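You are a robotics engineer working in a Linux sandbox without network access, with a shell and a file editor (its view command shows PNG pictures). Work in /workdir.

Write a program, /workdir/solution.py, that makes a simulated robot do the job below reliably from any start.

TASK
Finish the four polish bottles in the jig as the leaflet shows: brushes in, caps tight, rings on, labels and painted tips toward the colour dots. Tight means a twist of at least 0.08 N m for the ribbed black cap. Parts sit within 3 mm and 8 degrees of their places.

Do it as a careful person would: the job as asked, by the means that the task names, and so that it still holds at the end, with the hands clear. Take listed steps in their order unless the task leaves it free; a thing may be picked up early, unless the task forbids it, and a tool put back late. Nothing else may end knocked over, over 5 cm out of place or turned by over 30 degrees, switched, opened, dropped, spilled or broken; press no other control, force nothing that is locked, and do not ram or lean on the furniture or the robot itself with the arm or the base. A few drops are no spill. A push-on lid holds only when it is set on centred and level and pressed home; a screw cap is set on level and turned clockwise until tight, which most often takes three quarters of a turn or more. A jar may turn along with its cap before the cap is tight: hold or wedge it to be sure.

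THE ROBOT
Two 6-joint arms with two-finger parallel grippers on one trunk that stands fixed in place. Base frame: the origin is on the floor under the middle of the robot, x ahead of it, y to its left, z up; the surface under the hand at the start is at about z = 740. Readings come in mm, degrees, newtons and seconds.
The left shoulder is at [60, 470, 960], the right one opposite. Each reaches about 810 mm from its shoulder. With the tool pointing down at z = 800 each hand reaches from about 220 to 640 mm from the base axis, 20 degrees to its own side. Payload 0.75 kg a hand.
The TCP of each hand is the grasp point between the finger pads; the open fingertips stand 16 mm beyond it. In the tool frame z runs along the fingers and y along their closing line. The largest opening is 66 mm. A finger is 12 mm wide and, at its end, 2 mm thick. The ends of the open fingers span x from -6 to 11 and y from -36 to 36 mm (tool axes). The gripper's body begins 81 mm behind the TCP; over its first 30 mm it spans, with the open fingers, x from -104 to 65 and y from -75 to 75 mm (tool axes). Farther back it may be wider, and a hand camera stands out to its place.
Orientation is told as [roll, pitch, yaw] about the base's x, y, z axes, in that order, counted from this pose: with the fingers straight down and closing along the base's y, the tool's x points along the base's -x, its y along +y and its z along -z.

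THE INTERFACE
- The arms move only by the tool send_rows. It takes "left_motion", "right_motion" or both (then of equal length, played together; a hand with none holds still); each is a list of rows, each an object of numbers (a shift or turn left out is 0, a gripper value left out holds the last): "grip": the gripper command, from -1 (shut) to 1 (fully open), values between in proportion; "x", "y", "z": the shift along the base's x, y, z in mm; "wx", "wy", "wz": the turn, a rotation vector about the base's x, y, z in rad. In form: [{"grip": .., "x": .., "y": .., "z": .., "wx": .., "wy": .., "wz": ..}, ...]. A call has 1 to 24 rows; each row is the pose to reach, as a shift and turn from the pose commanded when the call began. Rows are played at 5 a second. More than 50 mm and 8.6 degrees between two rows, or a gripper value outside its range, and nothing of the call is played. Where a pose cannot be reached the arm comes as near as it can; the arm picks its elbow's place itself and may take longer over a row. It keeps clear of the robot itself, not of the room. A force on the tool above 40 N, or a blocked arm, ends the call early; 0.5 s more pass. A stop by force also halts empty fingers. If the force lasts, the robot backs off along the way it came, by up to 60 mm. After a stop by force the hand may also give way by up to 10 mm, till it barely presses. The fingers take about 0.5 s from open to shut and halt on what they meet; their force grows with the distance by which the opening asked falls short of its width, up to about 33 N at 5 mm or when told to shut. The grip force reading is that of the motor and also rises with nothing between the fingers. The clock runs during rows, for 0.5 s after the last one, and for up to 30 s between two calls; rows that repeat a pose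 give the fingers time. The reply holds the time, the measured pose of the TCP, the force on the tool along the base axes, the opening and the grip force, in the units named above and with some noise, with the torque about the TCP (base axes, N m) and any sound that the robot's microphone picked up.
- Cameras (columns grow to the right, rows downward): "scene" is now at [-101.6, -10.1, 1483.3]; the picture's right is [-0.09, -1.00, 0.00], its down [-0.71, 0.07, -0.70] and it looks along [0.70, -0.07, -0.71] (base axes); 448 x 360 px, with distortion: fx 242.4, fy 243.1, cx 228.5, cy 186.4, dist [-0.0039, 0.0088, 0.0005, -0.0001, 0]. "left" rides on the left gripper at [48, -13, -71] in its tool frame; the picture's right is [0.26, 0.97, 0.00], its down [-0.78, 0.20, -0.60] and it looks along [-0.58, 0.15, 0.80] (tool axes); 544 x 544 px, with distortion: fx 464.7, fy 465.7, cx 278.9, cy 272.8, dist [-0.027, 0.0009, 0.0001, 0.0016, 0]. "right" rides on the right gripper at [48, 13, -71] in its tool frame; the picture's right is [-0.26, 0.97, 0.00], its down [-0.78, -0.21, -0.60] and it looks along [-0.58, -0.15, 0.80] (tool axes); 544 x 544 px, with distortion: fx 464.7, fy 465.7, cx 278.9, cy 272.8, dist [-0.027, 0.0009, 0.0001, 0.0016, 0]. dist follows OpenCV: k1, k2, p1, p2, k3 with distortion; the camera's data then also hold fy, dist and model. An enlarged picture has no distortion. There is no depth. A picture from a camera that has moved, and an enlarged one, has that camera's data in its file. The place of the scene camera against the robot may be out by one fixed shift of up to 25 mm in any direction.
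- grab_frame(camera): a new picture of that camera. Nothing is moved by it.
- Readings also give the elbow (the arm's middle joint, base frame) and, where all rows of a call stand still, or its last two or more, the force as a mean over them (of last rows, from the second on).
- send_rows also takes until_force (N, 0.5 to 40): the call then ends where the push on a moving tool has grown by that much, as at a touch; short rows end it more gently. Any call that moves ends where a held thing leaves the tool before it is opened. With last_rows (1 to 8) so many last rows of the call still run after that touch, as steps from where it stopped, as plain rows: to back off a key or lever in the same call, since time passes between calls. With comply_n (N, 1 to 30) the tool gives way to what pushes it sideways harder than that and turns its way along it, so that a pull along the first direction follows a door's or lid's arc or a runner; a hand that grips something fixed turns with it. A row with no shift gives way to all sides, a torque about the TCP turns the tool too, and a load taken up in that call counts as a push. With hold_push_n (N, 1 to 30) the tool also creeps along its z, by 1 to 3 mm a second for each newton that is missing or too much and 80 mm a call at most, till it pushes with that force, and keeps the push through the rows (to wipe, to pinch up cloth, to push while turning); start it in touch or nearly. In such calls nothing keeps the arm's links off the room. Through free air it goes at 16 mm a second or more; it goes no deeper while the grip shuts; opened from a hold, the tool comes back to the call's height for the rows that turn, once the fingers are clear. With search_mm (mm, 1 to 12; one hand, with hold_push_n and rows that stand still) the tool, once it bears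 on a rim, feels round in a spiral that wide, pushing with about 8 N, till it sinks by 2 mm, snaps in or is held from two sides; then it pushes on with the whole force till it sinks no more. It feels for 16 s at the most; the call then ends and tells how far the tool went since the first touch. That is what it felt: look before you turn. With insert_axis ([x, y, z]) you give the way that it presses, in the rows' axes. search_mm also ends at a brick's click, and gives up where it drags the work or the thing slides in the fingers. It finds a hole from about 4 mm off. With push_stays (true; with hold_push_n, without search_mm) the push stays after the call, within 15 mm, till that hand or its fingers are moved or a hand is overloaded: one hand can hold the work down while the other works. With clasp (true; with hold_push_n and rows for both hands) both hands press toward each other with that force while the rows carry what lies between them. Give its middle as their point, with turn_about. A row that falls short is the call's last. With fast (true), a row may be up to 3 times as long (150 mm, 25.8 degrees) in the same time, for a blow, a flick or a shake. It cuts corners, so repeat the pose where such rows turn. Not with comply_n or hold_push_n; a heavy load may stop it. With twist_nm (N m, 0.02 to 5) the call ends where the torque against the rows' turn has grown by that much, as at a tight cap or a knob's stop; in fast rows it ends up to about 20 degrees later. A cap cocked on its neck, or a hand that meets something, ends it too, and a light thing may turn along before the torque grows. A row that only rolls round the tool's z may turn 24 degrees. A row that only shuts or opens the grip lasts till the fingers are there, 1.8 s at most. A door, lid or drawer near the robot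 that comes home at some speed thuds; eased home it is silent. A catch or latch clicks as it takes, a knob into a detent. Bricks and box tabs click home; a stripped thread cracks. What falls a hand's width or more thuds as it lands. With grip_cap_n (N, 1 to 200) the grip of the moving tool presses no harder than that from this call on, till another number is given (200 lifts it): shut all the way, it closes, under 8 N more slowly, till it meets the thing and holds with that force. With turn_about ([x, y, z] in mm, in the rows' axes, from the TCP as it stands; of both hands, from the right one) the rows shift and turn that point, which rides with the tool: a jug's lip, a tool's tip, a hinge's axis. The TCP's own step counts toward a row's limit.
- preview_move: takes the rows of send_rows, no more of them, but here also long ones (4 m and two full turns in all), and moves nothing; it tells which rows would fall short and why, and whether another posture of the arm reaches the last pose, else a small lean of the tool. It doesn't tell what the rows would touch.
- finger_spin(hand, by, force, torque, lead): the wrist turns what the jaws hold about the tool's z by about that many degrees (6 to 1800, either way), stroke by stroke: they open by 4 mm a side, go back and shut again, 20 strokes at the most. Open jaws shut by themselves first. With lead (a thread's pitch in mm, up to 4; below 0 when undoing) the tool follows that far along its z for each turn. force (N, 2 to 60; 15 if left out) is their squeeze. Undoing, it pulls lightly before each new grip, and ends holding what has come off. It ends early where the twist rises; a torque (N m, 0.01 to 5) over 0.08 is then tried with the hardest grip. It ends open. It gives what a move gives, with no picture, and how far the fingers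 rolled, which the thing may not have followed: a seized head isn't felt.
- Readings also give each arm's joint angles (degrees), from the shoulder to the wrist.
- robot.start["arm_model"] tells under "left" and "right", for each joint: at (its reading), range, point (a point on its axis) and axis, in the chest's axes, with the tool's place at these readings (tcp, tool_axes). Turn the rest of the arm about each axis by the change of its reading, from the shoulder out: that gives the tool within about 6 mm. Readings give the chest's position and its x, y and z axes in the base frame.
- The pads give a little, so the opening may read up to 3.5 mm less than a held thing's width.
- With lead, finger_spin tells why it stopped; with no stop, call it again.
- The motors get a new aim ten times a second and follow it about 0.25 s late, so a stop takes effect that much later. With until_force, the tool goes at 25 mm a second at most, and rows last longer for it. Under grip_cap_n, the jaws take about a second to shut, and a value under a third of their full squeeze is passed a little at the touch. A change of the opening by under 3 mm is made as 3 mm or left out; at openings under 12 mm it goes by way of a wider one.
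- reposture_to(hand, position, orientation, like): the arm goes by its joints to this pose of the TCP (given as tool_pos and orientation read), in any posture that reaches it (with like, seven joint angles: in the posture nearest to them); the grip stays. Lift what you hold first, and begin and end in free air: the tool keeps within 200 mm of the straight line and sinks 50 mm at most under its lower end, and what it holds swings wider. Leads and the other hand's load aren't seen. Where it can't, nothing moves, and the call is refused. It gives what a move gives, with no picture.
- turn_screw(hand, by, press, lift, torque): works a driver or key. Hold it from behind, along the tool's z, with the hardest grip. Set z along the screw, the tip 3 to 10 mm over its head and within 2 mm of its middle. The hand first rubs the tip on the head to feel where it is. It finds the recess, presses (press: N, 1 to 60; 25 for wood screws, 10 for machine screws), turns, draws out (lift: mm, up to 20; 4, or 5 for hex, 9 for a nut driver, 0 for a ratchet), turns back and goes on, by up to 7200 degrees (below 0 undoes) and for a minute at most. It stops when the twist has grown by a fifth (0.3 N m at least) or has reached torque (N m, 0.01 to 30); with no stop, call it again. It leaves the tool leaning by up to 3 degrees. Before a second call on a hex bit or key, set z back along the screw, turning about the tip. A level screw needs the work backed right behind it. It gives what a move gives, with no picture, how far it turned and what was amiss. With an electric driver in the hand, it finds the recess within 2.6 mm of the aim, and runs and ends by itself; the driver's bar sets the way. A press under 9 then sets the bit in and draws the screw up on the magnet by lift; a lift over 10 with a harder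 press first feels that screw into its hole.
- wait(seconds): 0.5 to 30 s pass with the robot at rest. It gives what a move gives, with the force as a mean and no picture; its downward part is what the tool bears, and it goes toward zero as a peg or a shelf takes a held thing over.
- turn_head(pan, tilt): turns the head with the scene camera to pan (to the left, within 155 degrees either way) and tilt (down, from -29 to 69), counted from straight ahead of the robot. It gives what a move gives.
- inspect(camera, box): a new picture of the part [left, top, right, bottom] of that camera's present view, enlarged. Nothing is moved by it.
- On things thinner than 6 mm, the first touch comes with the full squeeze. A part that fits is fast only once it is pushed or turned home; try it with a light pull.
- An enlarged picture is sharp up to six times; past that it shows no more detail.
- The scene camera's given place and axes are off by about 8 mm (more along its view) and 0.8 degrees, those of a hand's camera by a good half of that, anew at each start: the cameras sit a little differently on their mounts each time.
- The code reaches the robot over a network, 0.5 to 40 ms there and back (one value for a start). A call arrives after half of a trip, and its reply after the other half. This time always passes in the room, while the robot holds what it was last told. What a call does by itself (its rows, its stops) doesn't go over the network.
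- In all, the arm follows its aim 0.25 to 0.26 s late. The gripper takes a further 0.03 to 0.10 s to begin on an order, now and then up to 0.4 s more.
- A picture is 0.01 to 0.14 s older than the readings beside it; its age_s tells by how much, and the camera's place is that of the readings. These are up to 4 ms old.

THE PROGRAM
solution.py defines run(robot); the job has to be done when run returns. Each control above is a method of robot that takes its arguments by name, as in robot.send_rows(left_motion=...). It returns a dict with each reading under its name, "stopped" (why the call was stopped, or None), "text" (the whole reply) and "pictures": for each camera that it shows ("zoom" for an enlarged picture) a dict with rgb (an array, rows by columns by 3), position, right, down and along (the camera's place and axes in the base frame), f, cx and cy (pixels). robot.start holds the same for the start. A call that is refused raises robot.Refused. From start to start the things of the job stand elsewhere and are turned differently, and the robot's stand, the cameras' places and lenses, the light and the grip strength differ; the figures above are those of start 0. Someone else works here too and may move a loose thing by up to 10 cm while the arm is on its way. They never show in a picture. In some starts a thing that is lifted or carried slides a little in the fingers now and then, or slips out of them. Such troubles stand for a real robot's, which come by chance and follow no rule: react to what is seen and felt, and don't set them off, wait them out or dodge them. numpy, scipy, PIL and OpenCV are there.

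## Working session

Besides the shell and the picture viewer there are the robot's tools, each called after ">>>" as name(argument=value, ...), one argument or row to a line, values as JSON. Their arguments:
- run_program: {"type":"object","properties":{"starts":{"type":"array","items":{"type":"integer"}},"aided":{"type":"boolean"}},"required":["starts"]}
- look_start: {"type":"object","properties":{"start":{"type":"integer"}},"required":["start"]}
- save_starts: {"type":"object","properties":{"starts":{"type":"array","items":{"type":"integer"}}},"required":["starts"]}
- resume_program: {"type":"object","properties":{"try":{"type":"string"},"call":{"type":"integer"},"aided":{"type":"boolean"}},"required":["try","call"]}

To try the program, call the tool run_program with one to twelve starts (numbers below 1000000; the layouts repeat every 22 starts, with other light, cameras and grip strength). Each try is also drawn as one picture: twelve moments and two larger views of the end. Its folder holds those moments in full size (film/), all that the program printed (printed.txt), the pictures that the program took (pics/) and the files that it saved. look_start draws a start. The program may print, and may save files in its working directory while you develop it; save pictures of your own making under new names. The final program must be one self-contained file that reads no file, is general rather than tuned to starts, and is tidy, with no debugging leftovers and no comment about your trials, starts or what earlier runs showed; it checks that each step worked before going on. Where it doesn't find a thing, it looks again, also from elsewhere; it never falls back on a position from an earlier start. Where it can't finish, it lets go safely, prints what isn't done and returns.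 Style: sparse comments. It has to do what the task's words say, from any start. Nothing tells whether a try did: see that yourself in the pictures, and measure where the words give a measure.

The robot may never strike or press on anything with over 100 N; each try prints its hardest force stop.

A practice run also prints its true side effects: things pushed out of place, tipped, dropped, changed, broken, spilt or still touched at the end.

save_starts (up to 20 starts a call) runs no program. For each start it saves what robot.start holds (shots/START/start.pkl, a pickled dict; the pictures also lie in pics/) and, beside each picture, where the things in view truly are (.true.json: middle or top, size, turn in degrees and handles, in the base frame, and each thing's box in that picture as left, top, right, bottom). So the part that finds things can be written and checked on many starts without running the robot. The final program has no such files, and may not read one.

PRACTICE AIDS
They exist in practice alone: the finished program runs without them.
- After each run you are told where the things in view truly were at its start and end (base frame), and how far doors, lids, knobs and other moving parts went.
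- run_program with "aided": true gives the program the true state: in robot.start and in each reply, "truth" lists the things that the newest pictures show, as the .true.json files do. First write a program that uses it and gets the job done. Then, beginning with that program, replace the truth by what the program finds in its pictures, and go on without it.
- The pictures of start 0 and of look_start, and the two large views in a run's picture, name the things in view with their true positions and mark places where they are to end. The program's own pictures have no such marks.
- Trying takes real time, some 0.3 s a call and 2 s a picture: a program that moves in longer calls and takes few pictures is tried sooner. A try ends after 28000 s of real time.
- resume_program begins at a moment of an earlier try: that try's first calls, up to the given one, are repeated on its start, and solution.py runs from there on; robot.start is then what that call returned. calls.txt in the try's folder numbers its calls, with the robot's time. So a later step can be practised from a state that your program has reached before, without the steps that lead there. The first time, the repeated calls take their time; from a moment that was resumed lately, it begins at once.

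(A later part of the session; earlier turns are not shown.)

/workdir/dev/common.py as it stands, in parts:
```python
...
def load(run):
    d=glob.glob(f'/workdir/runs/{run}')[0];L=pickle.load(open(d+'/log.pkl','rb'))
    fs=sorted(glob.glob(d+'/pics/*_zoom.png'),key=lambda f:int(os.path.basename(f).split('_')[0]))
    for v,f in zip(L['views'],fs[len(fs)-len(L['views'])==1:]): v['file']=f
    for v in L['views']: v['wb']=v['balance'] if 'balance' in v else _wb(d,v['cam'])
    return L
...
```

```bash
cd /workdir && cat dev/sheet.py; ls runs/056_start2054; head -30 runs/056_start2054/calls.txt
```

```text
# sheet RUN centre[,centre...] before after : pictures around picture numbers
import sys, glob, json, os
from PIL import Image, ImageDraw
rows=[]
b,a=int(sys.argv[1]),int(sys.argv[2])
for spec in sys.argv[3:]:
    run,c=spec.split(':'); c=int(c)
    fs=sorted(glob.glob(f'runs/0*_start{run}/pics/*_zoom.png'), key=lambda f:(f.split('/')[1],int(os.path.basename(f).split('_')[0])))
    fs=[f for f in fs if f.split('/')[1]==fs[0].split('/')[1]]
    ns=[int(os.path.basename(f).split('_')[0]) for f in fs]; i=ns.index(c)
    rows.append([(run,ns[k],fs[k]) for k in range(max(i-b,0),min(i+a+1,len(fs)))])
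S=1800//(a+b+1)
out=Image.new('RGB',(S*(a+b+1),S*len(rows))); d=ImageDraw.Draw(out)
for r,row in enumerate(rows):
    for k,(run,n,f) in enumerate(row):
        out.paste(Image.open(f).resize((S,S)),(k*S,r*S)); d.text((k*S+2,r*S+2),f'{run}:{n}',fill='yellow')
out.save('m1.png')
calls.txt
film
film.png
pics
printed.txt
solution.py
1 2.8 s send_rows
2 6.7 s send_rows
3 6.7 s inspect
4 6.7 s inspect
5 11.5 s send_rows
6 13.0 s send_rows
7 13.0 s inspect
8 15.3 s send_rows
9 15.3 s inspect
10 20.8 s send_rows
11 22.3 s send_rows
12 22.3 s inspect
13 27.8 s send_rows
14 29.9 s send_rows
15 29.9 s inspect
16 35.4 s send_rows
17 39.3 s send_rows
18 44.4 s send_rows
19 45.7 s send_rows
20 45.7 s inspect
21 48.4 s send_rows
22 48.4 s inspect
23 53.9 s send_rows
24 56.4 s send_rows
25 56.4 s inspect
26 59.3 s send_rows
27 59.3 s inspect
28 64.7 s send_rows
29 66.2 s send_rows
30 66.2 s inspect
```

```bash
cd /workdir && for d in runs/056_*; do echo "== $d: $(ls $d/pics | grep png | grep -v zoom | tr '\n' ' ')"; python3 - "$d" <<'E'
import sys,glob,json,os
d=sys.argv[1]
out=[]
for f in sorted(glob.glob(d+'/pics/*_zoom.json'),key=lambda f:int(os.path.basename(f).split('_')[0])):
    j=json.load(open(f))
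    p=j.get('position')
    if p and p[2]>1350: out.append(int(os.path.basename(f).split('_')[0]))
print('scene zooms:',out)
E
done; grep -il thud runs/056_*/calls.txt runs/056_*/printed.txt
```

```text
== runs/056_start2033: 000_left.png 000_right.png 000_scene.png 
scene zooms: [4, 5, 40, 41, 42, 43, 44, 45, 46, 72, 73, 90, 91, 109, 110, 125, 126, 466]
== runs/056_start2034: 000_left.png 000_right.png 000_scene.png 
scene zooms: [4, 5, 38, 39, 40, 41, 42, 43, 44, 68, 69, 89, 90, 106, 107, 703, 704, 714, 715, 723, 724, 733, 734, 748, 749, 761, 762, 776, 777, 787, 788, 803, 804, 960, 961, 962, 963]
== runs/056_start2035: 000_left.png 000_right.png 000_scene.png 
scene zooms: [4, 5, 37, 38, 39, 40, 41, 42, 43, 64, 65, 85, 86, 458]
== runs/056_start2036: 000_left.png 000_right.png 000_scene.png 
scene zooms: [4, 5, 41, 42, 43, 44, 45, 46, 47, 49, 50, 51, 52, 53, 54, 81, 82, 98, 99, 119, 120, 1087, 1088, 1089, 1090, 1091, 1310, 1311]
== runs/056_start2037: 000_left.png 000_right.png 000_scene.png 
scene zooms: [4, 5, 37, 38, 39, 40, 41, 42, 43, 66, 67, 95, 96, 117, 118, 134, 135, 369, 370, 1290, 1291]
== runs/056_start2038: 000_left.png 000_right.png 000_scene.png 
scene zooms: [4, 5, 40, 41, 42, 43, 44, 45, 46, 68, 69, 87, 88, 682, 683]
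== runs/056_start2039: 000_left.png 000_right.png 000_scene.png 
scene zooms: [4, 5, 40, 41, 42, 43, 44, 45, 46, 63, 64, 90, 91, 106, 107, 124, 125]
== runs/056_start2040: 000_left.png 000_right.png 000_scene.png 
scene zooms: [4, 5, 42, 43, 44, 45, 46, 47, 48, 72, 73, 94, 95, 114, 115, 664, 665]
== runs/056_start2041: 000_left.png 000_right.png 000_scene.png 
scene zooms: [4, 5, 38, 39, 40, 41, 42, 43, 44, 70, 71, 92, 93, 294, 295, 296, 297, 298, 299, 300, 301, 1253, 1254]
== runs/056_start2042: 000_left.png 000_right.png 000_scene.png 
scene zooms: [3, 4, 39, 40, 41, 42, 43, 44, 45, 47, 48, 49, 50, 51, 52, 79, 80, 99, 100, 119, 120, 136, 137, 515, 547, 548, 893, 894, 900, 901, 1070, 1071, 1072, 1073, 1074, 1075, 1076, 1077, 1078, 1079, 1080, 1081, 1459, 1460, 1461]
== runs/056_start2043: 000_left.png 000_right.png 000_scene.png 
scene zooms: [4, 5, 37, 38, 39, 40, 41, 42, 43, 63, 64, 87, 88, 106, 107, 196, 197, 198, 199, 200, 201, 1521, 1522, 1523]
== runs/056_start2054: 000_left.png 000_right.png 000_scene.png 
scene zooms: [4, 5, 39, 40, 41, 42, 43, 44, 45, 67, 68, 92, 93, 111, 112, 154, 155, 323, 324, 864, 865, 866, 867, 875, 876]
```

View /workdir/runs/056_start2054/film.png

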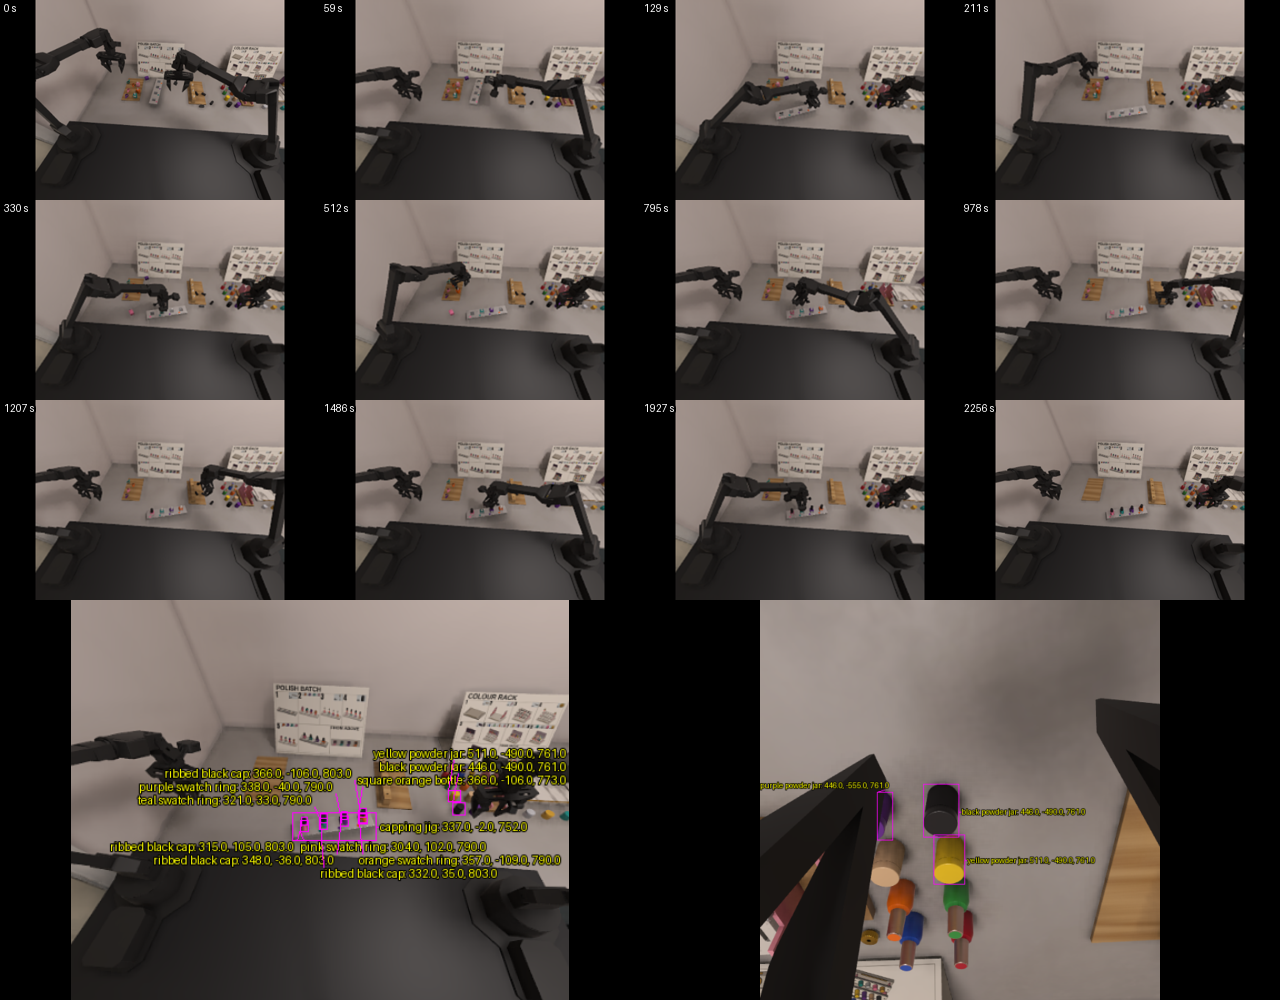

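```bash
cd /workdir && ls; ls src dev; wc -l src/*; cat build.py; grep -n "^def \|^class \|^    def " solution.py
```

```text
build.py
dev
layouts.txt
lg
ln
m1.png
m2.png
mont.py
pics
runs
shots
sm
solution.py
src
start0
vw
dev:
a1.py
a2.py
a3.py
a4.py
a5.py
a6.py
a7.py
a8.py
askew.py
b1.py
b2.py
b3.py
c1.py
c2.py
c3.py
c4.py
c5.py
cal14.pkl
cal19.pkl
cal3.pkl
capstat.py
collect.py
common.py
d1.py
d2.py
d3.py
e1.py
e2.py
e3.py
e4.py
ed.py
f1.py
farmap.py
final_candidate.py
final_candidate2.py
final_candidate3.py
fing.py
hung.py
hungrun.py
jumps.py
kin.py
log.py
mc.py
mc0.py
mv.py
ok.py
plot.py
pulls.py
resume.txt
ringyaw.py
ringyaw2.py
ringyaw3.py
sheet.py
t1.py
t2.py
t3.py
trace.py
track.py
tw.py
vis0.py
x0.py

src:
00_base.py
10_shapes.py
20_vision.py
25_find.py
30_arm.py
40_space.py
45_grasps.py
50_bench.py
60_job.py
   175 src/00_base.py
   187 src/10_shapes.py
   240 src/20_vision.py
   262 src/25_find.py
   293 src/30_arm.py
    92 src/40_space.py
   240 src/45_grasps.py
   350 src/50_bench.py
   577 src/60_job.py
  2416 total
import sys,glob,os
src=''.join(open(f).read() for f in sorted(glob.glob('/workdir/src/[0-9]*.py')))
if sys.argv[1:]: src=src.replace('        self.poses = [moved(self.T, slip) for slip in slips]\n','        self.poses = [moved(self.T, slip) for slip in slips]\n        self.points, self.source, self.good = points, source, good\n')
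for extra in sys.argv[1:]: src+='\n\n'+open('/workdir/dev/'+extra+'.py').read()
open('/workdir/solution.py','w').write(src)
compile(src,'solution.py','exec');print(len(src.splitlines()),'lines')
25:class Trouble(Exception):
31:def norm(v):
35:def unit(v):
39:def turn(vec):
43:def turn_of(R):
47:def angle(a, b):
51:def heading(v):
55:def wrap(a, period=360):
59:def pose(p=(0, 0, 0), R=None):
67:def flat(x, y, z, yaw):
71:def inv(T):
75:def apply(T, points):
79:def shifted(T, d):
85:def moved(T, step, about=None):
92:def gap(A, B, about=None):
99:def screws(axes, through, about):
105:def slides(axes):
110:def frame_with_z(z, x_hint=X):
117:def grid(*axes):
121:def spread(*sigmas):
134:def chain(q):
149:def joints_for(T):
169:def within_limits(q):
173:def aim(azimuth, tilt=0.0, roll=0.0):
180:def circle(r, z, n=32, centre=(0, 0)):
185:def lathe(*profile):
189:def block(xs, ys, zs, rounding=0.0):
199:def skin(xs, ys, zs, step):
207:class Solid:
210:    def __init__(self, points, tone=None, traced=True, rooted=False):
219:    def distance(self, points):
222:    def surface(self, step=5.0):
229:    def entry(self, origin, rays, grow=0.0):
237:class Mark:
240:    def __init__(self, points, facing=Z, tone=None, step=2.0, window=None):
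250:class Shape:
253:    def __init__(self, name, solids, marks=(), step=1.5, attitudes=()):
261:class Body:
264:    def __init__(self, shape, T, cov=None):
269:    def at(self):
273:def square(x, y, a, b, z):
289:def attitudes(*groups):
294:def around(step, end=360):
305:def bottle(colour, labelled=False):
312:def ring(colour):
338:def finger(side, opening):
345:def fingers(opening):
354:def finger_points(opening):
367:def ramp(value, low, high):
371:def white_balance(rgb):
379:class View:
382:    def __init__(self, rgb, f, centre, T, screens=(), slop=1.5):
389:    def eye(self):
392:    def renew(self):
398:    def project(self, points):
402:    def rays(self, uv):
406:    def on_level(self, uv, z):
410:    def scale(self, point):
414:    def shows(self, uv, border=3):
417:    def tone(self, name):
426:    def blobs(self, name, least, known=(), thick=1):
439:def stamp(canvas, uv, value):
443:def tone_match(name, hue, sat, value):
444:    def band(middle, width):
463:def sample(image, uv):
468:def hidden(eye, points, bodies, tones=None, skip=None, grow=1.5):
488:def outline(view, shape, T, others=()):
524:def find_edges(view, uv, normals, tones, radius):
551:def pixel_motion(view, points, normals, about):
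558:class Fit:
564:    def __init__(self, views, shape, guess, cov, others=(), reach=4.0, start=None):
592:    def evidence(self):
595:    def trace(self, view, T, reach, others):
605:def spot_jig(view, guess=None, cov=None, filled=()):
641:def spot_board(view, shape, others, last=None):
658:def racked_brushes(view, T):
666:def detect_racked(views, at, span, board):
668:    def fit_at(start, views):
677:def floor_at(point, supports):
685:def detect_fallen(views, at, span, others, supports, last):
704:def levelled(shape, T, within=10):
715:def grounded(shape, T, eye, floor):
721:def at_rest(views, shape, T, others, supports, reach):
723:    def nearest(fit):
745:def proposals(view, shape, at, span, others, count):
788:def differ(shape, A, B):
796:def turned_over(T):
800:def detect(views, shape, at, span, others, supports, last=()):
829:def patch_values(view, image, T, points, facing, others):
838:def quarter(T, count):
842:def label_signs(view, T, colour, others):
844:    def values(image, heights):
855:def bore_signs(view, T, others):
869:def picture_pose(picture):
874:class Camera:
877:    def __init__(self, robot, name, sigmas):
884:    def screens(self):
887:    def pixel(self, point):
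891:    def look(self, at=None, span=None):
905:    def doubt(self, q, about):
910:    def jitter(self, q, about):
915:class Head(Camera):
918:    def __init__(self, robot):
922:    def place(self, q):
925:    def jacobian(self, q, about):
936:def sag(q):
946:class Arm(Camera):
950:    def __init__(self, robot, name):
961:    def read(self, reply):
971:    def nominal(self, q):
974:    def lead(self, q):
977:    def tool(self, q=None):
980:    def joints(self, T):
987:    def mount(self):
990:    def place(self, q):
993:    def jacobian(self, q, about):
998:    def screens(self):
1001:    def dropped(self):
1004:    def play(self, orders, grips=None, **options):
1029:    def anchor(self):
1034:    def follow(self, path, free=True, hold=1, **options):
1049:    def line(self, T, pace=8.0, **options):
1060:    def miss(self, T, point=PAD):
1063:    def push(self):
1067:    def nudge(self, step, point=PAD, rows=1):
1071:    def roll(self, by, pace=8.0, sink=0.0, **options):
1077:    def settle(self, T, point=PAD, onward=-Z, within=0.6, tries=5):
1094:    def sweep(self, *corners, pace=40.0):
1104:    def set_opening(self, opening, hold=3, **options):
1108:class Calibration:
1111:    def __init__(self, cameras):
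1114:    def mark(self, body):
1119:    def add(self, view, fit, body=None):
1131:    def solve(self):
1162:def fixture(*spans):
1170:def distances(points, bodies, far=30.0, floor=TABLE):
1185:def carried(poses, points):
1189:def room(poses, points, bodies, far=30.0):
1195:def poses_from(places, axes):
1201:def raised(arm, q, height, bend=0.0):
1212:def route(arm, goal, points, groups, margin=22.0):
1214:    def rooms(poses):
1241:def viewpoints(arm, at, distance):
1259:def pinches(shape, closings, width, holds):
1274:def grasps(kind):
1276:    def level(*azimuths):
1303:def hand_points(opening):
1307:def hull(points):
1311:def hemmed(tools, costs, bodies):
1319:def strain(arm, tools, rise=25.0):
1331:def blindness(arm, tools):
1337:def crowding(tool, width, bodies, back):
1353:def resting(part, spot, R):
1358:def stages(part, spots):
1369:class Move:
1372:    def __init__(self, arm, reach, grasp, width, opening, target, final, cost):
1377:def plan_move(arm, part, goals, spots, bodies, rise, slant=0.0, direct=True):
1421:def plane(states, points):
1428:def state_of(T):
1432:def remoteness(states):
1440:def dragged(states, pins, ends, spin_radius, steps=10):
1453:def plan_pull(T, slots, bodies):
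1461:    def clearance(states):
1494:class Part(Body):
1497:    def __init__(self, shape, T):
1504:    def racked(self):
1511:def shape_of(kind, slot):
1515:class Bench:
1518:    def __init__(self, robot):
1528:    def supports(self):
1531:    def things(self, *but):
1535:    def obstacles(self, *but):
1538:    def nearer(self, at):
1543:    def riders(self, arm):
1548:    def travel(self, arm, q, hold):
1555:    def go(self, arm, q, hold=2):
1559:    def park(self, arm, unless_beyond=np.inf):
1564:    def overlook(self, at, span):
1570:    def watch(self, arm, body, earlier=(), wanted=None, slant=42, distances=(170, 220, 280)):
1592:    def scan(self, at):
1597:    def find_jig(self, near=None):
1616:    def put_jig(self, T):
1622:    def sight_jig(self, view, hiding=(), learn=False):
1635:    def sight_fingers(self, arm):
1652:    def calibrate(self, arm, count):
1677:    def find_board(self, shape, side):
1696:    def find_boards(self):
1710:    def sight_boards(self, view):
1723:    def seek(self, view, shape, most):
1748:    def missing(self, kind=None):
1756:    def survey(self, kind=None):
1772:    def search(self, kind):
1783:    def reconsider(self, kind):
1788:    def locate(self, part):
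1824:    def orient(self, part, views, poses):
1853:def lift_of(part):
1858:def leans(part):
1862:class Job(Bench):
1863:    def prepare(self):
1869:    def bring_jig(self):
1882:    def pull(self, arm, slot, end):
1914:    def spots(self, arm, part):
1924:    def goals(self, kind, slot, base=None):
1931:    def placed(self, kind, slot):
1934:    def plan(self, part, slot, direct=True):
1947:    def faces_front(self, view, part, T):
1952:    def grasp(self, part, move):
1992:    def lift(self, arm, height):
1997:    def sight_load(self, arm, view, tool=None):
2015:    def show_load(self, arm):
2028:    def lower(self, arm, T, point, beyond=2.0, press=6.0):
2039:    def let_go(self, arm):
2046:    def easiest(self, arm, targets):
2057:    def set_down(self, arm, target=None):
2075:    def sight_stack(self, view, slot, hiding=()):
2087:    def outlook(self, arm, gate, slot):
2102:    def rock(self, arm, T, point):
2113:    def take_aim(self, arm, slot, above):
2132:    def leave(self, arm, slot):
2138:    def twirl(self, arm, slot):
2145:    def insert(self, arm, slot):
2165:    def sight_seated(self, view, part, goal):
2179:    def confirm(self, part):
2211:    def doubt(self, part):
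2223:    def sight_cap(self, view, cap):
2238:    def grip_cap(self, arm, at, roll):
2247:    def stroke(self, arm, idle):
2260:    def screw(self, arm, at):
2276:    def tighten(self, cap):
2301:    def fetch(self, kind, slot):
2313:    def advance(self, kind, slot):
2340:    def secure(self, cap):
2349:    def recover(self):
2369:    def attempt(self, action, *arguments):
2377:    def finished(self, kind, slot):
2380:    def work(self):
2401:    def empty_hands(self):
2408:def run(robot):
```

```bash
cd /workdir && sed -n 1,60p solution.py; ls shots | head -50; ls shots/0 shots/0/pics 2>/dev/null; cat shots/0/pics/000_scene.true.json | head -120
```

```text
"""Finish four polish bottles in the jig: bottles, brushes, caps, rings.

Lengths are in mm, angles in degrees, poses are 4 x 4 matrices in the base frame.
"""
import functools
import itertools
import os

for _name in ("OMP_NUM_THREADS", "OPENBLAS_NUM_THREADS"):
    os.environ.setdefault(_name, "1")

import cv2
import numpy as np
from scipy.linalg import block_diag
from scipy.spatial import ConvexHull
from scipy.spatial.transform import Rotation

cv2.setNumThreads(1)

TABLE = 740.0
COLOURS = ("pink", "teal", "purple", "orange")
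X, Y, Z = np.eye(3)


class Trouble(Exception):
    """A step did not work and has to be planned again."""


# ---------------------------------------------------------------- geometry

def norm(v):
    return np.linalg.norm(v, axis=-1)


def unit(v):
    return v / np.maximum(norm(v), 1e-9)[..., None]


def turn(vec):
    return cv2.Rodrigues(np.radians(np.asarray(vec, float)))[0]


def turn_of(R):
    return np.degrees(Rotation.from_matrix(R).as_rotvec())


def angle(a, b):
    return np.degrees(np.arccos(np.clip(np.sum(unit(a) * unit(b), -1), -1, 1)))


def heading(v):
    return np.degrees(np.arctan2(v[..., 1], v[..., 0]))


def wrap(a, period=360):
    return (a + period / 2) % period - period / 2


def pose(p=(0, 0, 0), R=None):
    T = np.eye(4)
0
1
10
11
12
13
14
15
16
17
18
19
2
20
21
3
4
5
6
7
8
9
shots/0:
pics
start.pkl

shots/0/pics:
000_left.json
000_left.png
000_left.true.json
000_right.json
000_right.png
000_right.true.json
000_scene.json
000_scene.png
000_scene.true.json
{"time_s": 0.0, "things": [{"name": "capping jig", "centre": [527.0, 71.0, 752.0], "size": [300.0, 66.0, 25.0], "yaw": -37.0, "tilt": 0, "foot_top_z": [740.0, 765.0], "box": [163, 182, 221, 237]}, {"name": "square pink bottle", "centre": [625.0, 238.0, 772.0], "size": [28.0, 28.0, 48.0], "yaw": 152.0, "tilt": 0, "foot_top_z": [748.0, 796.0], "box": [148, 181, 159, 192]}, {"name": "pink swatch ring", "centre": [542.0, 348.0, 753.0], "size": [28.0, 50.0, 11.0], "yaw": -90.0, "tilt": 0, "foot_top_z": [748.0, 759.0], "box": [119, 201, 128, 212]}, {"name": "square teal bottle", "centre": [477.0, 272.0, 772.0], "size": [28.0, 28.0, 48.0], "yaw": -90.0, "tilt": 0, "foot_top_z": [748.0, 796.0], "box": [134, 210, 145, 222]}, {"name": "teal swatch ring", "centre": [713.0, 373.0, 753.0], "size": [28.0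, 50.0, 11.0], "yaw": -60.0, "tilt": 20, "foot_top_z": [738.0, 768.0], "box": [121, 174, 128, 178]}, {"name": "square purple bottle", "centre": [702.0, 277.0, 772.0], "size": [28.0, 28.0, 48.0], "yaw": 101.0, "tilt": 0, "foot_top_z": [748.0, 796.0], "box": [143, 168, 151, 180]}, {"name": "purple swatch ring", "centre": [476.0, 348.0, 753.0], "size": [28.0, 50.0, 11.0], "yaw": -90.0, "tilt": 0, "foot_top_z": [748.0, 759.0], "box": [116, 214, 124, 226]}, {"name": "square orange bottle", "centre": [623.0, 296.0, 772.0], "size": [28.0, 28.0, 48.0], "yaw": 150.0, "tilt": 0, "foot_top_z": [748.0, 796.0], "box": [133, 182, 145, 194]}, {"name": "bottle brush", "centre": [675.0, -209.0, 778.0], "size": [12.0, 12.0, 52.0], "yaw": -90.0, "tilt": 0, "foot_top_z": [752.0, 803.0]}, {"name": "orange swatch ring", "centre": [538.0, 293.0, 753.0], "size": [28.0, 50.0, 11.0], "yaw": -14.0, "tilt": 0, "foot_top_z": [748.0, 759.0], "box": [131, 202, 144, 210]}, {"name": "ribbed black cap", "centre": [396.0, -312.0, 750.0], "size": [20.0, 20.0, 36.0], "yaw": -11.0, "tilt": 90, "foot_top_z": [736.0, 764.0], "box": [298, 219, 309, 226]}, {"name": "ribbed black cap", "centre": [530.0, -243.0, 758.0], "size": [20.0, 20.0, 36.0], "yaw": 138.0, "tilt": 90, "foot_top_z": [748.0, 769.0], "box": [273, 191, 281, 199]}, {"name": "ribbed black cap", "centre": [432.0, -275.0, 755.0], "size": [20.0, 20.0, 36.0], "yaw": 119.0, "tilt": 72, "foot_top_z": [736.0, 775.0], "box": [287, 209, 295, 221]}, {"name": "ribbed black cap", "centre": [446.0, -241.0, 758.0], "size": [20.0, 20.0, 36.0], "yaw": -25.0, "tilt": 90, "foot_top_z": [745.0, 770.0], "box": [275, 208, 286, 216]}, {"name": "bottle board", "centre": [576.0, 310.0, 744.0], "size": [150.0, 270.0, 8.0], "yaw": -90.0, "tilt": 0, "foot_top_z": [740.0, 748.0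], "box": [108, 176, 158, 232]}, {"name": "brush board", "centre": [576.0, -245.0, 765.0], "size": [140.0, 270.0, 50.0], "yaw": -90.0, "tilt": 0, "foot_top_z": [740.0, 790.0], "box": [251, 168, 300, 217]}]}
```

```bash
cd /workdir && cat src/60_job.py
```

```text
# ----------------------------------------------------------------- the job

STEPS = ("bottle", "brush", "cap", "ring")
TIGHT = 0.08
THREAD = 8.0
SHORTFALLS = {"bottle": 4.0, "brush": 4.0, "cap": 9.0, "ring": 32.0}
SNAGS = {"bottle": (0, 0), "brush": (0, 0), "cap": (3, 10), "ring": (12, 41)}
STROKES = {"bottle": POCKET_DEPTH, "brush": 39.0, "cap": 18.0, "ring": 38.0}
ENDS = {"bottle": -24.0, "brush": -26.0, "cap": -18.0, "ring": -5.0}


def lift_of(part):
    """How far a part has to rise before it is free."""
    return 52.0 if part.racked or (part.kind == "ring" and part.at[2] > JIG_TOP + 12) else 25.0


def leans(part):
    return part.kind == "cap" and 0.2 < abs(part.T[2, 2]) < 0.95


class Job(Bench):
    def prepare(self):
        self.find_jig()
        for arm in self.arms:
            self.calibrate(arm, 3)
        self.survey()

    def bring_jig(self):
        """Draws the jig to where the arms can work upright over it."""
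        pulls = 0
        while remoteness(state_of(self.jig.T)) > (20 if pulls else 30) and pulls < 7:
            slots = [slot for slot in range(4) if all(part.slot != slot for part in self.parts)]
            loose = [body for body in self.things(self.jig) if getattr(body, "slot", None) is None]
            number, slot, end = plan_pull(self.jig.T, slots, loose + [STAND])
            self.pull(self.arms[number], slot, end)
            pulls += 1
        if pulls:
            for arm in self.arms:
                self.calibrate(arm, 3)

    def pull(self, arm, slot, end):
        """Hooks the shut fingers into a pocket and draws it to a point."""
        def hook(at, z):
            out = at - arm.shoulder[:2]
            R = aim(heading(out), np.degrees(np.arcsin(np.clip((norm(out) - 570) / 200, 0, 0.6))))
            return pose(np.r_[at, z] - R @ (PAD[0], 0, 12), R)

        self.go(arm, arm.joints(hook(apply(self.jig.T, POCKETS[slot])[:2], JIG_TOP + 55)))
        seen = self.sight_jig(arm.look())
        if not seen:
            self.find_jig(self.jig.at[:2])
            return self.calibrate(arm, 2)
        start, top = apply(seen.T, POCKETS[slot])[:2], apply(seen.T, POCKETS[slot])[2]
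        arm.set_opening(0, 2)
        arm.line(hook(start, top + 22), 12)
        arm.settle(hook(start, top + 12), within=2)
        arm.line(hook(start, top - 7), 6)
        if arm.miss(hook(start, top - 7))[2] > -6:
            end = end + unit(end - start) * 11
            for at in np.linspace(start, end, int(norm(end - start) / 30) + 2)[1:]:
                step = arm.miss(hook(at, top - 7))
                step[2] = max(0.7 * step[2], min(arm.push() - 8, 0))
                if norm(step[:2]) > 55 or not arm.nudge(step, rows=4):
                    break
            arm.nudge(np.r_[unit(start - end) * 8, 0, 0, 0, 0])
        arm.slack, arm.order = np.zeros(6), arm.nominal(arm.q + sag(arm.q))
        arm.follow(arm.sweep(raised(arm, arm.q, 60)))
        arm.set_opening(66, 0)
        self.find_jig(dragged(state_of(self.jig.T)[None], POCKETS[[slot]], end[None], 95)[-1, 0, :2])

    # ---- taking a part

    def spots(self, arm, part):
        """Free places on the table where the arm can change its grasp."""
        places = grid(range(270, 421, 25), np.arange(190, 431, 25) * arm.side, [TABLE + 4])
        places = places[np.abs(norm((places - arm.shoulder)[:, :2]) - 375) < 45]
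        free = distances(places, self.obstacles(part), 95, -np.inf)
        free += 40 * (part.grasped > 2) * self.random.random(len(free))
        first = free.argmax()
        second = np.argmax(free - 30 * ramp(norm(places - places[first]), 90, 30))
        return places[[first, second], :2]

    def goals(self, kind, slot, base=None):
        """The poses in which a part counts as placed."""
        if base is None:
            base = self.jig.T @ pose(BOTTLE_SEATS[slot])
        yaws = heading(self.jig.T[:3, 0]) + around(15 if kind in ("brush", "cap") else 360)
        return np.array([flat(*base[:2, 3], base[2, 3] + SEATS[kind], yaw) for yaw in yaws])

    def placed(self, kind, slot):
        return next((part for part in self.parts if (part.kind, part.slot) == (kind, slot)), None)

    def plan(self, part, slot, direct=True):
        goals = self.goals(part.kind, slot)
        if not part.oriented:
            goals = np.array([quarter(goals[0], k) for k in range(4)])
        for slant in (0, 10, 20):
            moves = [plan_move(arm, part, goals, self.spots(arm, part), self.obstacles(part), lift_of(part), slant,
                               direct and part.oriented)
                     for arm in self.arms if norm(part.at - arm.shoulder) < 800]
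            if any(moves):
                return min(filter(None, moves), key=lambda move: move.cost)
        part.located = False
        raise Trouble(f"no way to grasp the {part.kind}")

    def faces_front(self, view, part, T):
        """Whether nothing in a picture speaks against the label being on the -y side."""
        signs = label_signs(view, T, part.colour, self.things(part))
        return signs[0] > signs[1:].max() - 0.5

    def grasp(self, part, move):
        arm = move.arm
        stand_off = part.T @ move.reach @ STAND_OFF
        wide = room(stand_off[None], hand_points(66), self.obstacles())[0] > 12
        if abs(arm.opening - (66 if wide else move.opening)) > 3:
            arm.set_opening(66 if wide else move.opening, 1)
        self.go(arm, arm.joints(stand_off))
        view = arm.look(part.at, part.shape.radius + 25)
        level = levelled(part.shape, part.T, 2) is not None
        cov = spread(5, 5, 2.5, *[0.7 if level else 4] * 2, 5)
        fit = max((Fit([view] + part.views, part.shape, part.T, cov, self.things(part), reach) for reach in (2.5, 6)),
                  key=lambda fit: fit.score)
        end_on = part.kind == "cap" and abs(unit(view.eye - part.at) @ part.T[:3, 2]) > 0.96
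        if not fit.count or fit.scores[0] < (0.35 if end_on or part.kind == "brush" else 0.5):
            part.located = False
            raise Trouble(f"the {part.kind} has moved")
        part.T = fit.T
        if part.kind == "bottle" and part.oriented and not self.faces_front(view, part, fit.T):
            part.located = part.oriented = False
            raise Trouble("the label is on another side")
        tool = part.T @ move.reach
        if abs(arm.opening - move.opening) > 3:
            arm.set_opening(move.opening, 1)
        arm.line(tool @ pose(Z * -32), 12, hold=0)
        arm.settle(tool @ pose(Z * -26), onward=tool[:3, 2], within=1.2, tries=3)
        part.located, part.views = False, []
        if not arm.line(tool, 6, free=False):
            raise Trouble("the hand met something")
        for _ in range(2):
            miss = arm.miss(tool)
            if abs(miss[2]) > 1.5 or norm(miss[:2]) > 2.5:
                arm.nudge(np.r_[np.clip(miss[:3], -5, 5) * 0.8, 0, 0, 0])
        before = arm.tool()
        arm.set_opening(0, 3)
        if abs(arm.opening - move.width + 1) > 3.5:
            raise Trouble(f"the fingers missed the {part.kind}")
        arm.load, arm.held = part, inv(move.grasp)
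        part.grasped += 1
        arm.held[[0, 2], 3] += apply(inv(before), part.at)[[0, 2]] - inv(move.reach)[[0, 2], 3]

    def lift(self, arm, height):
        up = arm.tool(raised(arm, arm.q, height))
        if not arm.line(up, 8):
            raise Trouble(f"the {arm.name} arm was stopped: {arm.stopped}")

    def sight_load(self, arm, view, tool=None):
        """Measures how the part sits in the fingers, in which it may have slid or swung."""
        def fit_from(step, reach):
            fit = Fit([view], part.shape, tool @ moved(arm.held, step, PAD), cov, (), reach)
            fit.worth = fit.score * (fit.count >= 28) - 0.05 * any(step) - abs(step[4]) / 500
            return fit

        part, tool = arm.load, arm.tool() if tool is None else tool
        axes = block_diag(tool[:3, :3], tool[:3, :3])
        cov = axes @ spread(3, 0.5, 3, 1.5, 6, 1.5) @ axes.T
        steps = [np.r_[0, 0, 0, Y * swing] for swing in range(-77, 78, 7)]
        steps += [np.r_[x, 0, z, 0, 0, 0] for x, z, _ in circle(7, 0, 6)]
        fit = max([fit_from(np.zeros(6), 2)] + [fit_from(step, 4.5) for step in steps], key=lambda fit: fit.worth)
        if fit.worth < (0.6 if part.kind == "brush" else 0.45):
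            return None
        arm.held = inv(tool) @ fit.T
        return fit

    def show_load(self, arm):
        """Turns the side of the fingers to the scene camera and measures the load in its picture."""
        at = np.array([380, 150 * arm.side, 930])
        tools, sight = poses_from(at, POSTURES), unit(self.head.place(None)[:3, 3] - at) @ POSTURES
        costs = strain(arm, tools) - 6 * np.abs(sight[:, 1]) + 10 * ramp(sight[:, 2], -0.35, -0.6)
        self.go(arm, arm.joints(tools[costs.argmin()]))
        view = self.head.look(at, 70)
        hand = Fit([view], fingers(arm.opening), arm.tool(), spread(4, 4, 4, 0.7, 0.7, 0.7), (), 8)
        view.screens = [Body(hand.shape, hand.T)]
        return hand.score > 0.5 and self.sight_load(arm, view, hand.T)

    # ---- putting it down

    def lower(self, arm, T, point, beyond=2.0, press=6.0):
        """Goes down till a little beyond a pose or till it bears on something; tells how far it fell short."""
        for count in range(24):
            miss, push = arm.miss(T, point), arm.push()
            if miss[2] > beyond or push > press or (push > 2 and arm.force[2] > 14):
                break
            step = min(np.clip(-miss[2] / 2, 2.5, 4 + 2 * count), press + 2 - push) + max(-push, 0) / 2
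            if not arm.nudge(np.r_[miss[:2] * 0.5 * (push < 3), -step, miss[3:] * 0.3], point, int(step / 3) + 1):
                break
        return -arm.miss(T, point)[2]

    def let_go(self, arm):
        part = arm.load
        part.T, arm.load = arm.tool() @ arm.held, None
        arm.nudge(np.r_[0, 0, max(arm.push(), 0) + 3, 0, 0, 0])
        arm.set_opening(arm.opening + 13, 2)
        self.lift(arm, 45)

    def easiest(self, arm, targets):
        """That one of the poses to which the held part is brought most easily."""
        tools = targets @ inv(arm.held)
        costs = strain(arm, tools) + np.minimum(strain(arm, tools, HOVER), 20)
        if np.isinf(costs.min(initial=np.inf)):
            raise Trouble(f"the {arm.load.kind} cannot be put there with this grasp")
        costs += 6 * (arm.load.tries > 0) * self.random.random(len(costs))
        best = np.argsort(costs)[:8]
        tight = [crowding(tool, arm.opening - 5, self.obstacles(), Z * 40)[0] for tool in tools[best]]
        return targets[best[np.argmin(costs[best] / 2 + np.minimum(tight, 9))]]

    def set_down(self, arm, target=None):
        part = arm.load
        if target is None:
            spots, R = self.spots(arm, part), (arm.tool() @ arm.held)[:3, :3]
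            targets = stages(part, spots)
            if np.isinf(strain(arm, targets @ inv(arm.held)).min()):
                targets = np.array([resting(part, spot, turn(Z * yaw) @ R) for spot in spots for yaw in around(18)])
            target = self.easiest(arm, targets)
        self.go(arm, arm.joints(shifted(target @ inv(arm.held), Z * 25)))
        self.sight_load(arm, arm.look())
        tool = target @ inv(arm.held)
        arm.line(shifted(tool, Z * 7))
        self.lower(arm, tool, arm.held[:3, 3], 3, 4)
        self.let_go(arm)
        R = frame_with_z(target[:3, 2] * (1, 1, 0) + X / 10, Z) if part.kind == "brush" else target[:3, :3]
        part.T = resting(part, part.at[:2], R)
        part.located = part.oriented and part.kind != "brush"

    def sight_stack(self, view, slot, hiding=()):
        """The pose that a picture gives to the place of a slot's bottle, or None."""
        seen = self.sight_jig(view, hiding)
        if not seen:
            return None
        base = self.placed("bottle", slot)
        if not base:
            return seen.T @ pose(BOTTLE_SEATS[slot])
        others = self.things(base) + list(hiding)
        fit = Fit([view], base.shape, seen.T @ base.seat, spread(1, 1, 0.3, 0.3, 0.3, 2.5), others, 2.5)
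        return fit.T if fit.score > 0.5 else seen.T @ base.seat

    def outlook(self, arm, gate, slot):
        """Joint angles near a pose at which the slot and enough of the jig show past the fingers and their load."""
        own = np.vstack([circle(r, z, 8, POCKETS[slot]) for r, z in ((15, 20), (6, 32), (20, 0))])
        marks = apply(self.jig.T, np.vstack([own] + [mark.points for mark in JIG.marks]))
        shifts = np.vstack([Z * 8] + [circle(r, z, 8) for r, z in ((22, 12), (44, 18), (44, 45), (70, 45))])
        tools = poses_from(gate[:3, 3] + shifts, gate[:3, :3])
        q, costs = arm.joints(tools), norm(shifts) / 200 + 0.3 * arm.load.tries * self.random.random(len(tools))
        costs += 5 * ramp(room(tools, self.riders(arm), self.obstacles()), 8, 4) + 10 * ~within_limits(q)
        for i, tool in enumerate(tools):
            screens = [Body(fingers(arm.opening), tool), Body(arm.load.shape, tool @ arm.held), STAND]
            shown = np.all(np.abs(arm.pixel(apply(arm.tool() @ inv(tool), marks)) / arm.size - 0.5) < 0.5, 1)
            shown &= ~hidden(apply(tool, arm.mount()[:3, 3]), marks, screens)
            costs[i] += 1 - shown[:len(own)].mean() + ramp(shown[len(own):].sum(), 130, 50)
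        return q[costs.argmin()]

    def rock(self, arm, T, point):
        """Keeps a light push on a part that has snagged and works it sideways till it sinks on."""
        back = unit(arm.miss(T, point)[:2])
        aside = back[::-1] * (1, -1)
        for step in (back * 6, aside * 5, aside * -10, aside * 5 - back * 11, back * 5):
            before = arm.miss(T, point)[2]
            arm.nudge(np.r_[step, arm.push() - 5, 0, 0, 0], point, 3)
            if arm.miss(T, point)[2] > before + 2:
                return True
        return False

    def take_aim(self, arm, slot, above):
        """Brings the held part near its place and measures both; tells the tool pose that seats it."""
        part, shown = arm.load, False
        for _ in range(3):
            held, target = arm.held, self.easiest(arm, self.goals(part.kind, slot))
            self.go(arm, self.outlook(arm, shifted(target @ inv(held), above), slot))
            view = arm.look()
            if not (self.sight_load(arm, view) or shown):
                shown = True
                self.show_load(arm)
            elif norm(gap(arm.held, held)[3:]) < 8:
                load = Body(part.shape, arm.tool() @ arm.held)
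                base = self.sight_stack(view, slot, [load])
                if base is None:
                    raise Trouble("the jig has moved")
                goals = self.goals(part.kind, slot, base)
                return goals[np.argmax(goals[:, :3, 0] @ load.T[:3, 0])] @ inv(arm.held)
        raise Trouble(f"the {part.kind} does not stay put in the fingers")

    def leave(self, arm, slot):
        """Lets go of a part that is in its place."""
        arm.load.slot, arm.load.seat = slot, inv(self.jig.T) @ self.goals(arm.load.kind, slot)[0]
        self.let_go(arm)
        self.put_jig(self.jig.T)

    def twirl(self, arm, slot):
        """Turns a ring on its bottle till its tip points the right way."""
        for _ in range(2):
            by = wrap(heading(self.jig.T[:3, 0]) - heading((arm.tool() @ arm.held)[:3, 0]))
            arm.nudge(np.r_[0, 0, 0, Z * by], arm.held[:3, 3], int(abs(by) / 5) + 1)
        self.leave(arm, slot)

    def insert(self, arm, slot):
        """Lowers the held part into its place and lets it go."""
        kind = arm.load.kind
        above = Z * (STROKES[kind] + 4)
        for count in range(3):
            aside = self.random.choice(circle(1.3, 0, 8)) * (count * arm.load.tries > 0)
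            tool = shifted(self.take_aim(arm, slot, above), aside)
            point = apply(arm.held, Z * ENDS[kind])
            arm.line(shifted(tool, above + Z * 10), hold=0)
            arm.settle(shifted(tool, above), point)
            short = self.lower(arm, tool, point)
            for _ in range(3):
                if SNAGS[kind][0] < short < SNAGS[kind][1] and not arm.dropped():
                    self.rock(arm, tool, point)
                    short = self.lower(arm, tool, point)
            if short < SHORTFALLS[kind] or arm.dropped():
                return self.leave(arm, slot)
            arm.line(shifted(tool, above + Z * 10))
        raise Trouble(f"the {kind} does not go in")

    def sight_seated(self, view, part, goal):
        """The fit of a part at its place; a ring may point any way, or hang higher on the cap."""
        def best(tries, worth):
            return max((Fit([view], part.shape, T, cov, self.things(part), reach) for T, reach in tries), key=worth)

        def spun(*heights):
            return [(goal @ flat(0, 0, up, spin), 3) for up, spin in grid(heights, around(12))]

        cov, plain = spread(1, 1, 3, 3, 3, 12 if part.kind == "ring" else 3), [(goal, 2), (goal, 5)]
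        if part.kind != "ring":
            return best(plain, lambda fit: fit.score)
        seated, hanging = (best(tries, lambda fit: fit.evidence) for tries in (plain + spun(0), spun(9, 18, 27)))
        return hanging if hanging.evidence > seated.evidence + 5 else seated

    def confirm(self, part):
        """Looks whether a part sits in its place and faces the right way; if not, it counts as loose again."""
        arm, views, sightings = self.nearer(part.at), [], []
        front = -self.jig.T[None, :3, 1] if part.kind == "bottle" else None
        slant = 10 if part.kind == "ring" else 42  # from the side, a ring's tip blends in with its bottle
        for _ in range(3):
            views.append(self.watch(arm, part, views, front, slant))
            base = self.sight_stack(views[-1], part.slot)
            if base is None:
                continue
            goal = self.goals(part.kind, part.slot, base)[0]
            fit = self.sight_seated(views[-1], part, goal)
            sightings.append((fit, views[-1]))
            if fit.score < 0.55 or (part.kind != "brush" and (fit.count < 18 or fit.cov[5, 5] > 2)):
                continue
            off = gap(fit.T, goal)
            if part.kind == "ring" and abs(off[5]) > 3:
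                break
            facing = part.kind != "bottle" or (abs(off[5]) < 4 and self.faces_front(views[-1], part, fit.T))
            if facing and norm(off[:3]) < 2.3 and norm(off[3:5]) < 6:
                part.done = True
                return
        if not sightings:
            raise Trouble("the jig has moved")
        fit, view = max(sightings, key=lambda sighting: sighting[0].evidence)
        if fit.score < 0.55 or part.kind == "brush":
            self.doubt(part)
        level = levelled(part.shape, fit.T, 5)
        part.slot, part.T, part.views = None, fit.T if level is None else level, [view]
        part.located = part.oriented = part.kind == "ring"
        raise Trouble(f"the {part.kind} does not sit right")

    def doubt(self, part):
        """Looks elsewhere for a part that does not show in its place. If it is not found, it gets another check."""
        self.parts.remove(part)
        self.lost, part.tries, known = part.at[:2], part.tries + 1, list(self.parts)
        self.survey(part.kind)
        for other in [other for other in self.parts if other not in known and not other.racked]:
            self.attempt(self.locate, other)
        (self.parts if self.missing(part.kind) and part.tries < 3 else self.doubted).append(part)
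        raise Trouble(f"the {part.kind} does not show in its place")

    # ---- screwing the caps down

    def sight_cap(self, view, cap):
        """The place of a cap's bottle in a picture and the pose of the cap, which may be cocked."""
        base = self.sight_stack(view, cap.slot)
        if base is None:
            raise Trouble("the jig has moved")
        at = base[:3, 3]
        guesses = [pose(at + Z * height) for height in (31, 38)]
        guesses += [moved(pose(at + Z * (39 + lean / 4)), np.r_[0, 0, 0, axis], at + Z * (21 + lean / 4))
                    for lean in (11, 21, 31) for axis in circle(lean, 0, 3 + lean // 2)]
        fits = [Fit([view], CAP, T, spread(1, 1, 3, 4, 4, 1), self.things(cap), 3) for T in guesses]
        fit = max(fits, key=lambda fit: fit.score - angle(fit.T[:3, 2], Z) / 250)
        if fit.score < 0.45:
            self.doubt(cap)
        return at, fit.T

    def grip_cap(self, arm, at, roll):
        """Rolls the open fingers back and shuts them on the cap."""
        arm.set_opening(36, 2)
        arm.roll(roll - arm.q[5])
        arm.nudge(np.r_[(at - apply(arm.tool(), Z * 8)) * 0.7, 0, 0, 0])
        arm.set_opening(0, 3)
        if abs(arm.opening - 19) > 3:
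            raise Trouble("the fingers missed the cap")

    def stroke(self, arm, idle):
        """Turns the cap till the wrist's range ends or the twist rises; tells the second highest rise."""
        rises = []
        while arm.q[5] < (160 if rises else 140) and len(rises) < 7:
            if not arm.roll(6 if rises else 16, sink=0 if rises else 0.15):
                raise Trouble(f"the {arm.name} arm was stopped: {arm.stopped}")
            rise = arm.twist - np.median(idle)
            if rises or rise > 1.3 * TIGHT:
                rises.append(rise)
            else:
                idle.append(arm.twist)
        return sorted(rises + [0.0, 0.0])[-2]

    def screw(self, arm, at):
        """Straightens the cap with two pinches and turns it till the fingers slide on it; tells the twist."""
        idle, twists = [], [0.0]
        for _ in range(5):
            arm.roll(6)
            idle.append(arm.twist)
        for roll in (20, -70):
            self.grip_cap(arm, at, roll)
        for _ in range(7):
            self.grip_cap(arm, at, -158)
            twists.append(self.stroke(arm, idle))
            if max(twists) > 2 * TIGHT or np.sum(np.array(twists) > TIGHT) == 3:
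                break
        arm.set_opening(36, 2)
        return max(twists)

    def tighten(self, cap):
        arm = self.nearer(cap.at)
        axes = aim(heading(cap.at - arm.shoulder), 0, 30 * cap.tries)
        arm.set_opening(66, 1)
        self.go(arm, arm.joints(pose(cap.at + Z * 58, axes)))
        base, seen = self.sight_cap(arm.look(), cap)
        at, cocked = base + Z * 41, angle(seen[:3, 2], Z) > 12
        if cocked:
            axes = turn(Z * wrap(heading(seen[:3, 2]) - heading(axes[:, 1]), 180)) @ axes
            arm.line(pose(at + Z * 50, axes))
        arm.settle(pose(at + Z * 38, axes), Z * 8, within=1.0)
        if not arm.line(pose(at + Z * 8, axes), 6, free=False):
            raise Trouble("the hand met something")
        if cocked:
            arm.set_opening(22, 3)
        twist = self.screw(arm, at)
        self.lift(arm, 50)
        base, seen = self.sight_cap(self.watch(arm, cap), cap)
        if twist < 1.5 * TIGHT or seen[2, 3] - base[2] > 34:
            raise Trouble("the cap is not tight")
        cap.done, cap.seat = True, shifted(cap.seat, -Z * THREAD)
        self.put_jig(self.jig.T)

    # ---- the whole job

    def fetch(self, kind, slot):
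        """A loose part for a slot; if none is known, it is looked for."""
        tone = shape_of(kind, slot).tone
        for look in (None, self.survey, self.search, self.reconsider):
            if look:
                look(kind)
            loose = [part for part in self.parts if (part.kind, part.colour, part.slot) == (kind, tone, None)]
            if loose:
                return min(loose, key=lambda part: (part.tries, norm(part.at - self.nearer(part.at).shoulder)))
        self.parts += [part for part in self.doubted if (part.kind, part.slot) == (kind, slot)][-1:]
        raise Trouble(f"no {kind} is in sight")

    def advance(self, kind, slot):
        """Does the next thing that brings a part to its place."""
        part = self.placed(kind, slot)
        if part:
            return self.tighten(part) if kind == "cap" else self.confirm(part)
        arm = next((arm for arm in self.arms if arm.load), None)
        if arm:
            arm.load.tries += 1
            if arm.load.oriented and arm.load.tries % 3:
                return self.insert(arm, slot)
            arm.load.oriented = False
            return self.set_down(arm)
        part = self.fetch(kind, slot)
        part.tries += 1
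        if not part.located:
            self.locate(part)
        move = self.plan(part, slot)
        seated = kind == "ring" and move.final and norm(part.at - move.target[:3, 3]) < 8
        if seated:
            move.reach, move.grasp = shifted(move.reach, Z * 2.5), shifted(move.grasp, Z * 2.5)
        self.grasp(part, move)
        part.tries = 0
        if seated:
            return self.twirl(move.arm, slot)
        self.lift(move.arm, lift_of(part))
        return self.insert(move.arm, slot) if move.final else self.set_down(move.arm, move.target)

    def secure(self, cap):
        """Moves a cap that leans on the rack to the bare table, before a jog can make it roll away."""
        self.locate(cap)
        if leans(cap):
            move = self.plan(cap, 0, direct=False)
            self.grasp(cap, move)
            self.lift(move.arm, lift_of(cap))
            self.set_down(move.arm, move.target)

    def recover(self):
        """Gets the hands free and up, and finds the jig and what has slipped out."""
        fallen = []
        for arm in self.arms:
            if arm.dropped():
                self.lost = (arm.tool() @ arm.held)[:2, 3]
                fallen.append(arm.load.kind)
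                self.parts.remove(arm.load)
                arm.load = None
            if not arm.load and 3 < arm.opening < 56 and arm.grip < -0.9:
                arm.set_opening(arm.opening + 10)
            if arm.tool()[2, 3] < TABLE + 110:
                arm.line(arm.tool(raised(arm, arm.q, 55)))
        before = self.jig.T
        self.find_jig(self.jig.at[:2])
        for kind in fallen:
            self.survey(kind)
        if norm(gap(self.jig.T, before)) > 15 and not any(arm.load for arm in self.arms):
            self.bring_jig()

    def attempt(self, action, *arguments):
        try:
            action(*arguments)
            return True
        except (Trouble, ValueError) as trouble:
            self.trouble = trouble
            return False

    def finished(self, kind, slot):
        return getattr(self.placed(kind, slot), "done", False)

    def work(self):
        for action in (self.prepare, self.bring_jig):
            if not any(self.attempt(action) for _ in range(4)):
                return
        for cap in list(filter(leans, self.parts)):
            if not self.attempt(self.secure, cap):
                self.attempt(self.recover)
                self.empty_hands()
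        slots = list(range(4))
        for kind in STEPS:
            tries, slot = dict.fromkeys(slots, 0), None
            while pending := [slot for slot in slots if not self.finished(kind, slot) and tries[slot] < 24]:
                if slot not in pending or not (self.placed(kind, slot) or any(arm.load for arm in self.arms)):
                    slot = min(pending, key=lambda slot: tries[slot] // 3)
                tries[slot] += 1
                if not self.attempt(self.advance, kind, slot):
                    tries[slot] += 1
                    any(self.attempt(self.recover) for _ in range(3))
            self.empty_hands()
            slots = [slot for slot in slots if self.finished(kind, slot)]

    def empty_hands(self):
        for arm in self.arms:
            for _ in range(3):
                if arm.load and not self.attempt(self.set_down, arm):
                    self.attempt(self.recover)


def run(robot):
    job = Job(robot)
    job.work()
    job.empty_hands()
    for arm in job.arms:
        job.attempt(job.park, arm)
    undone = [f"{kind} of the {colour} place" for kind in STEPS for slot, colour in enumerate(COLOURS)
              if not job.finished(kind, slot)]
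    print(f"Not done ({job.trouble}): {', '.join(undone)}." if undone else "All four bottles are finished.")
```

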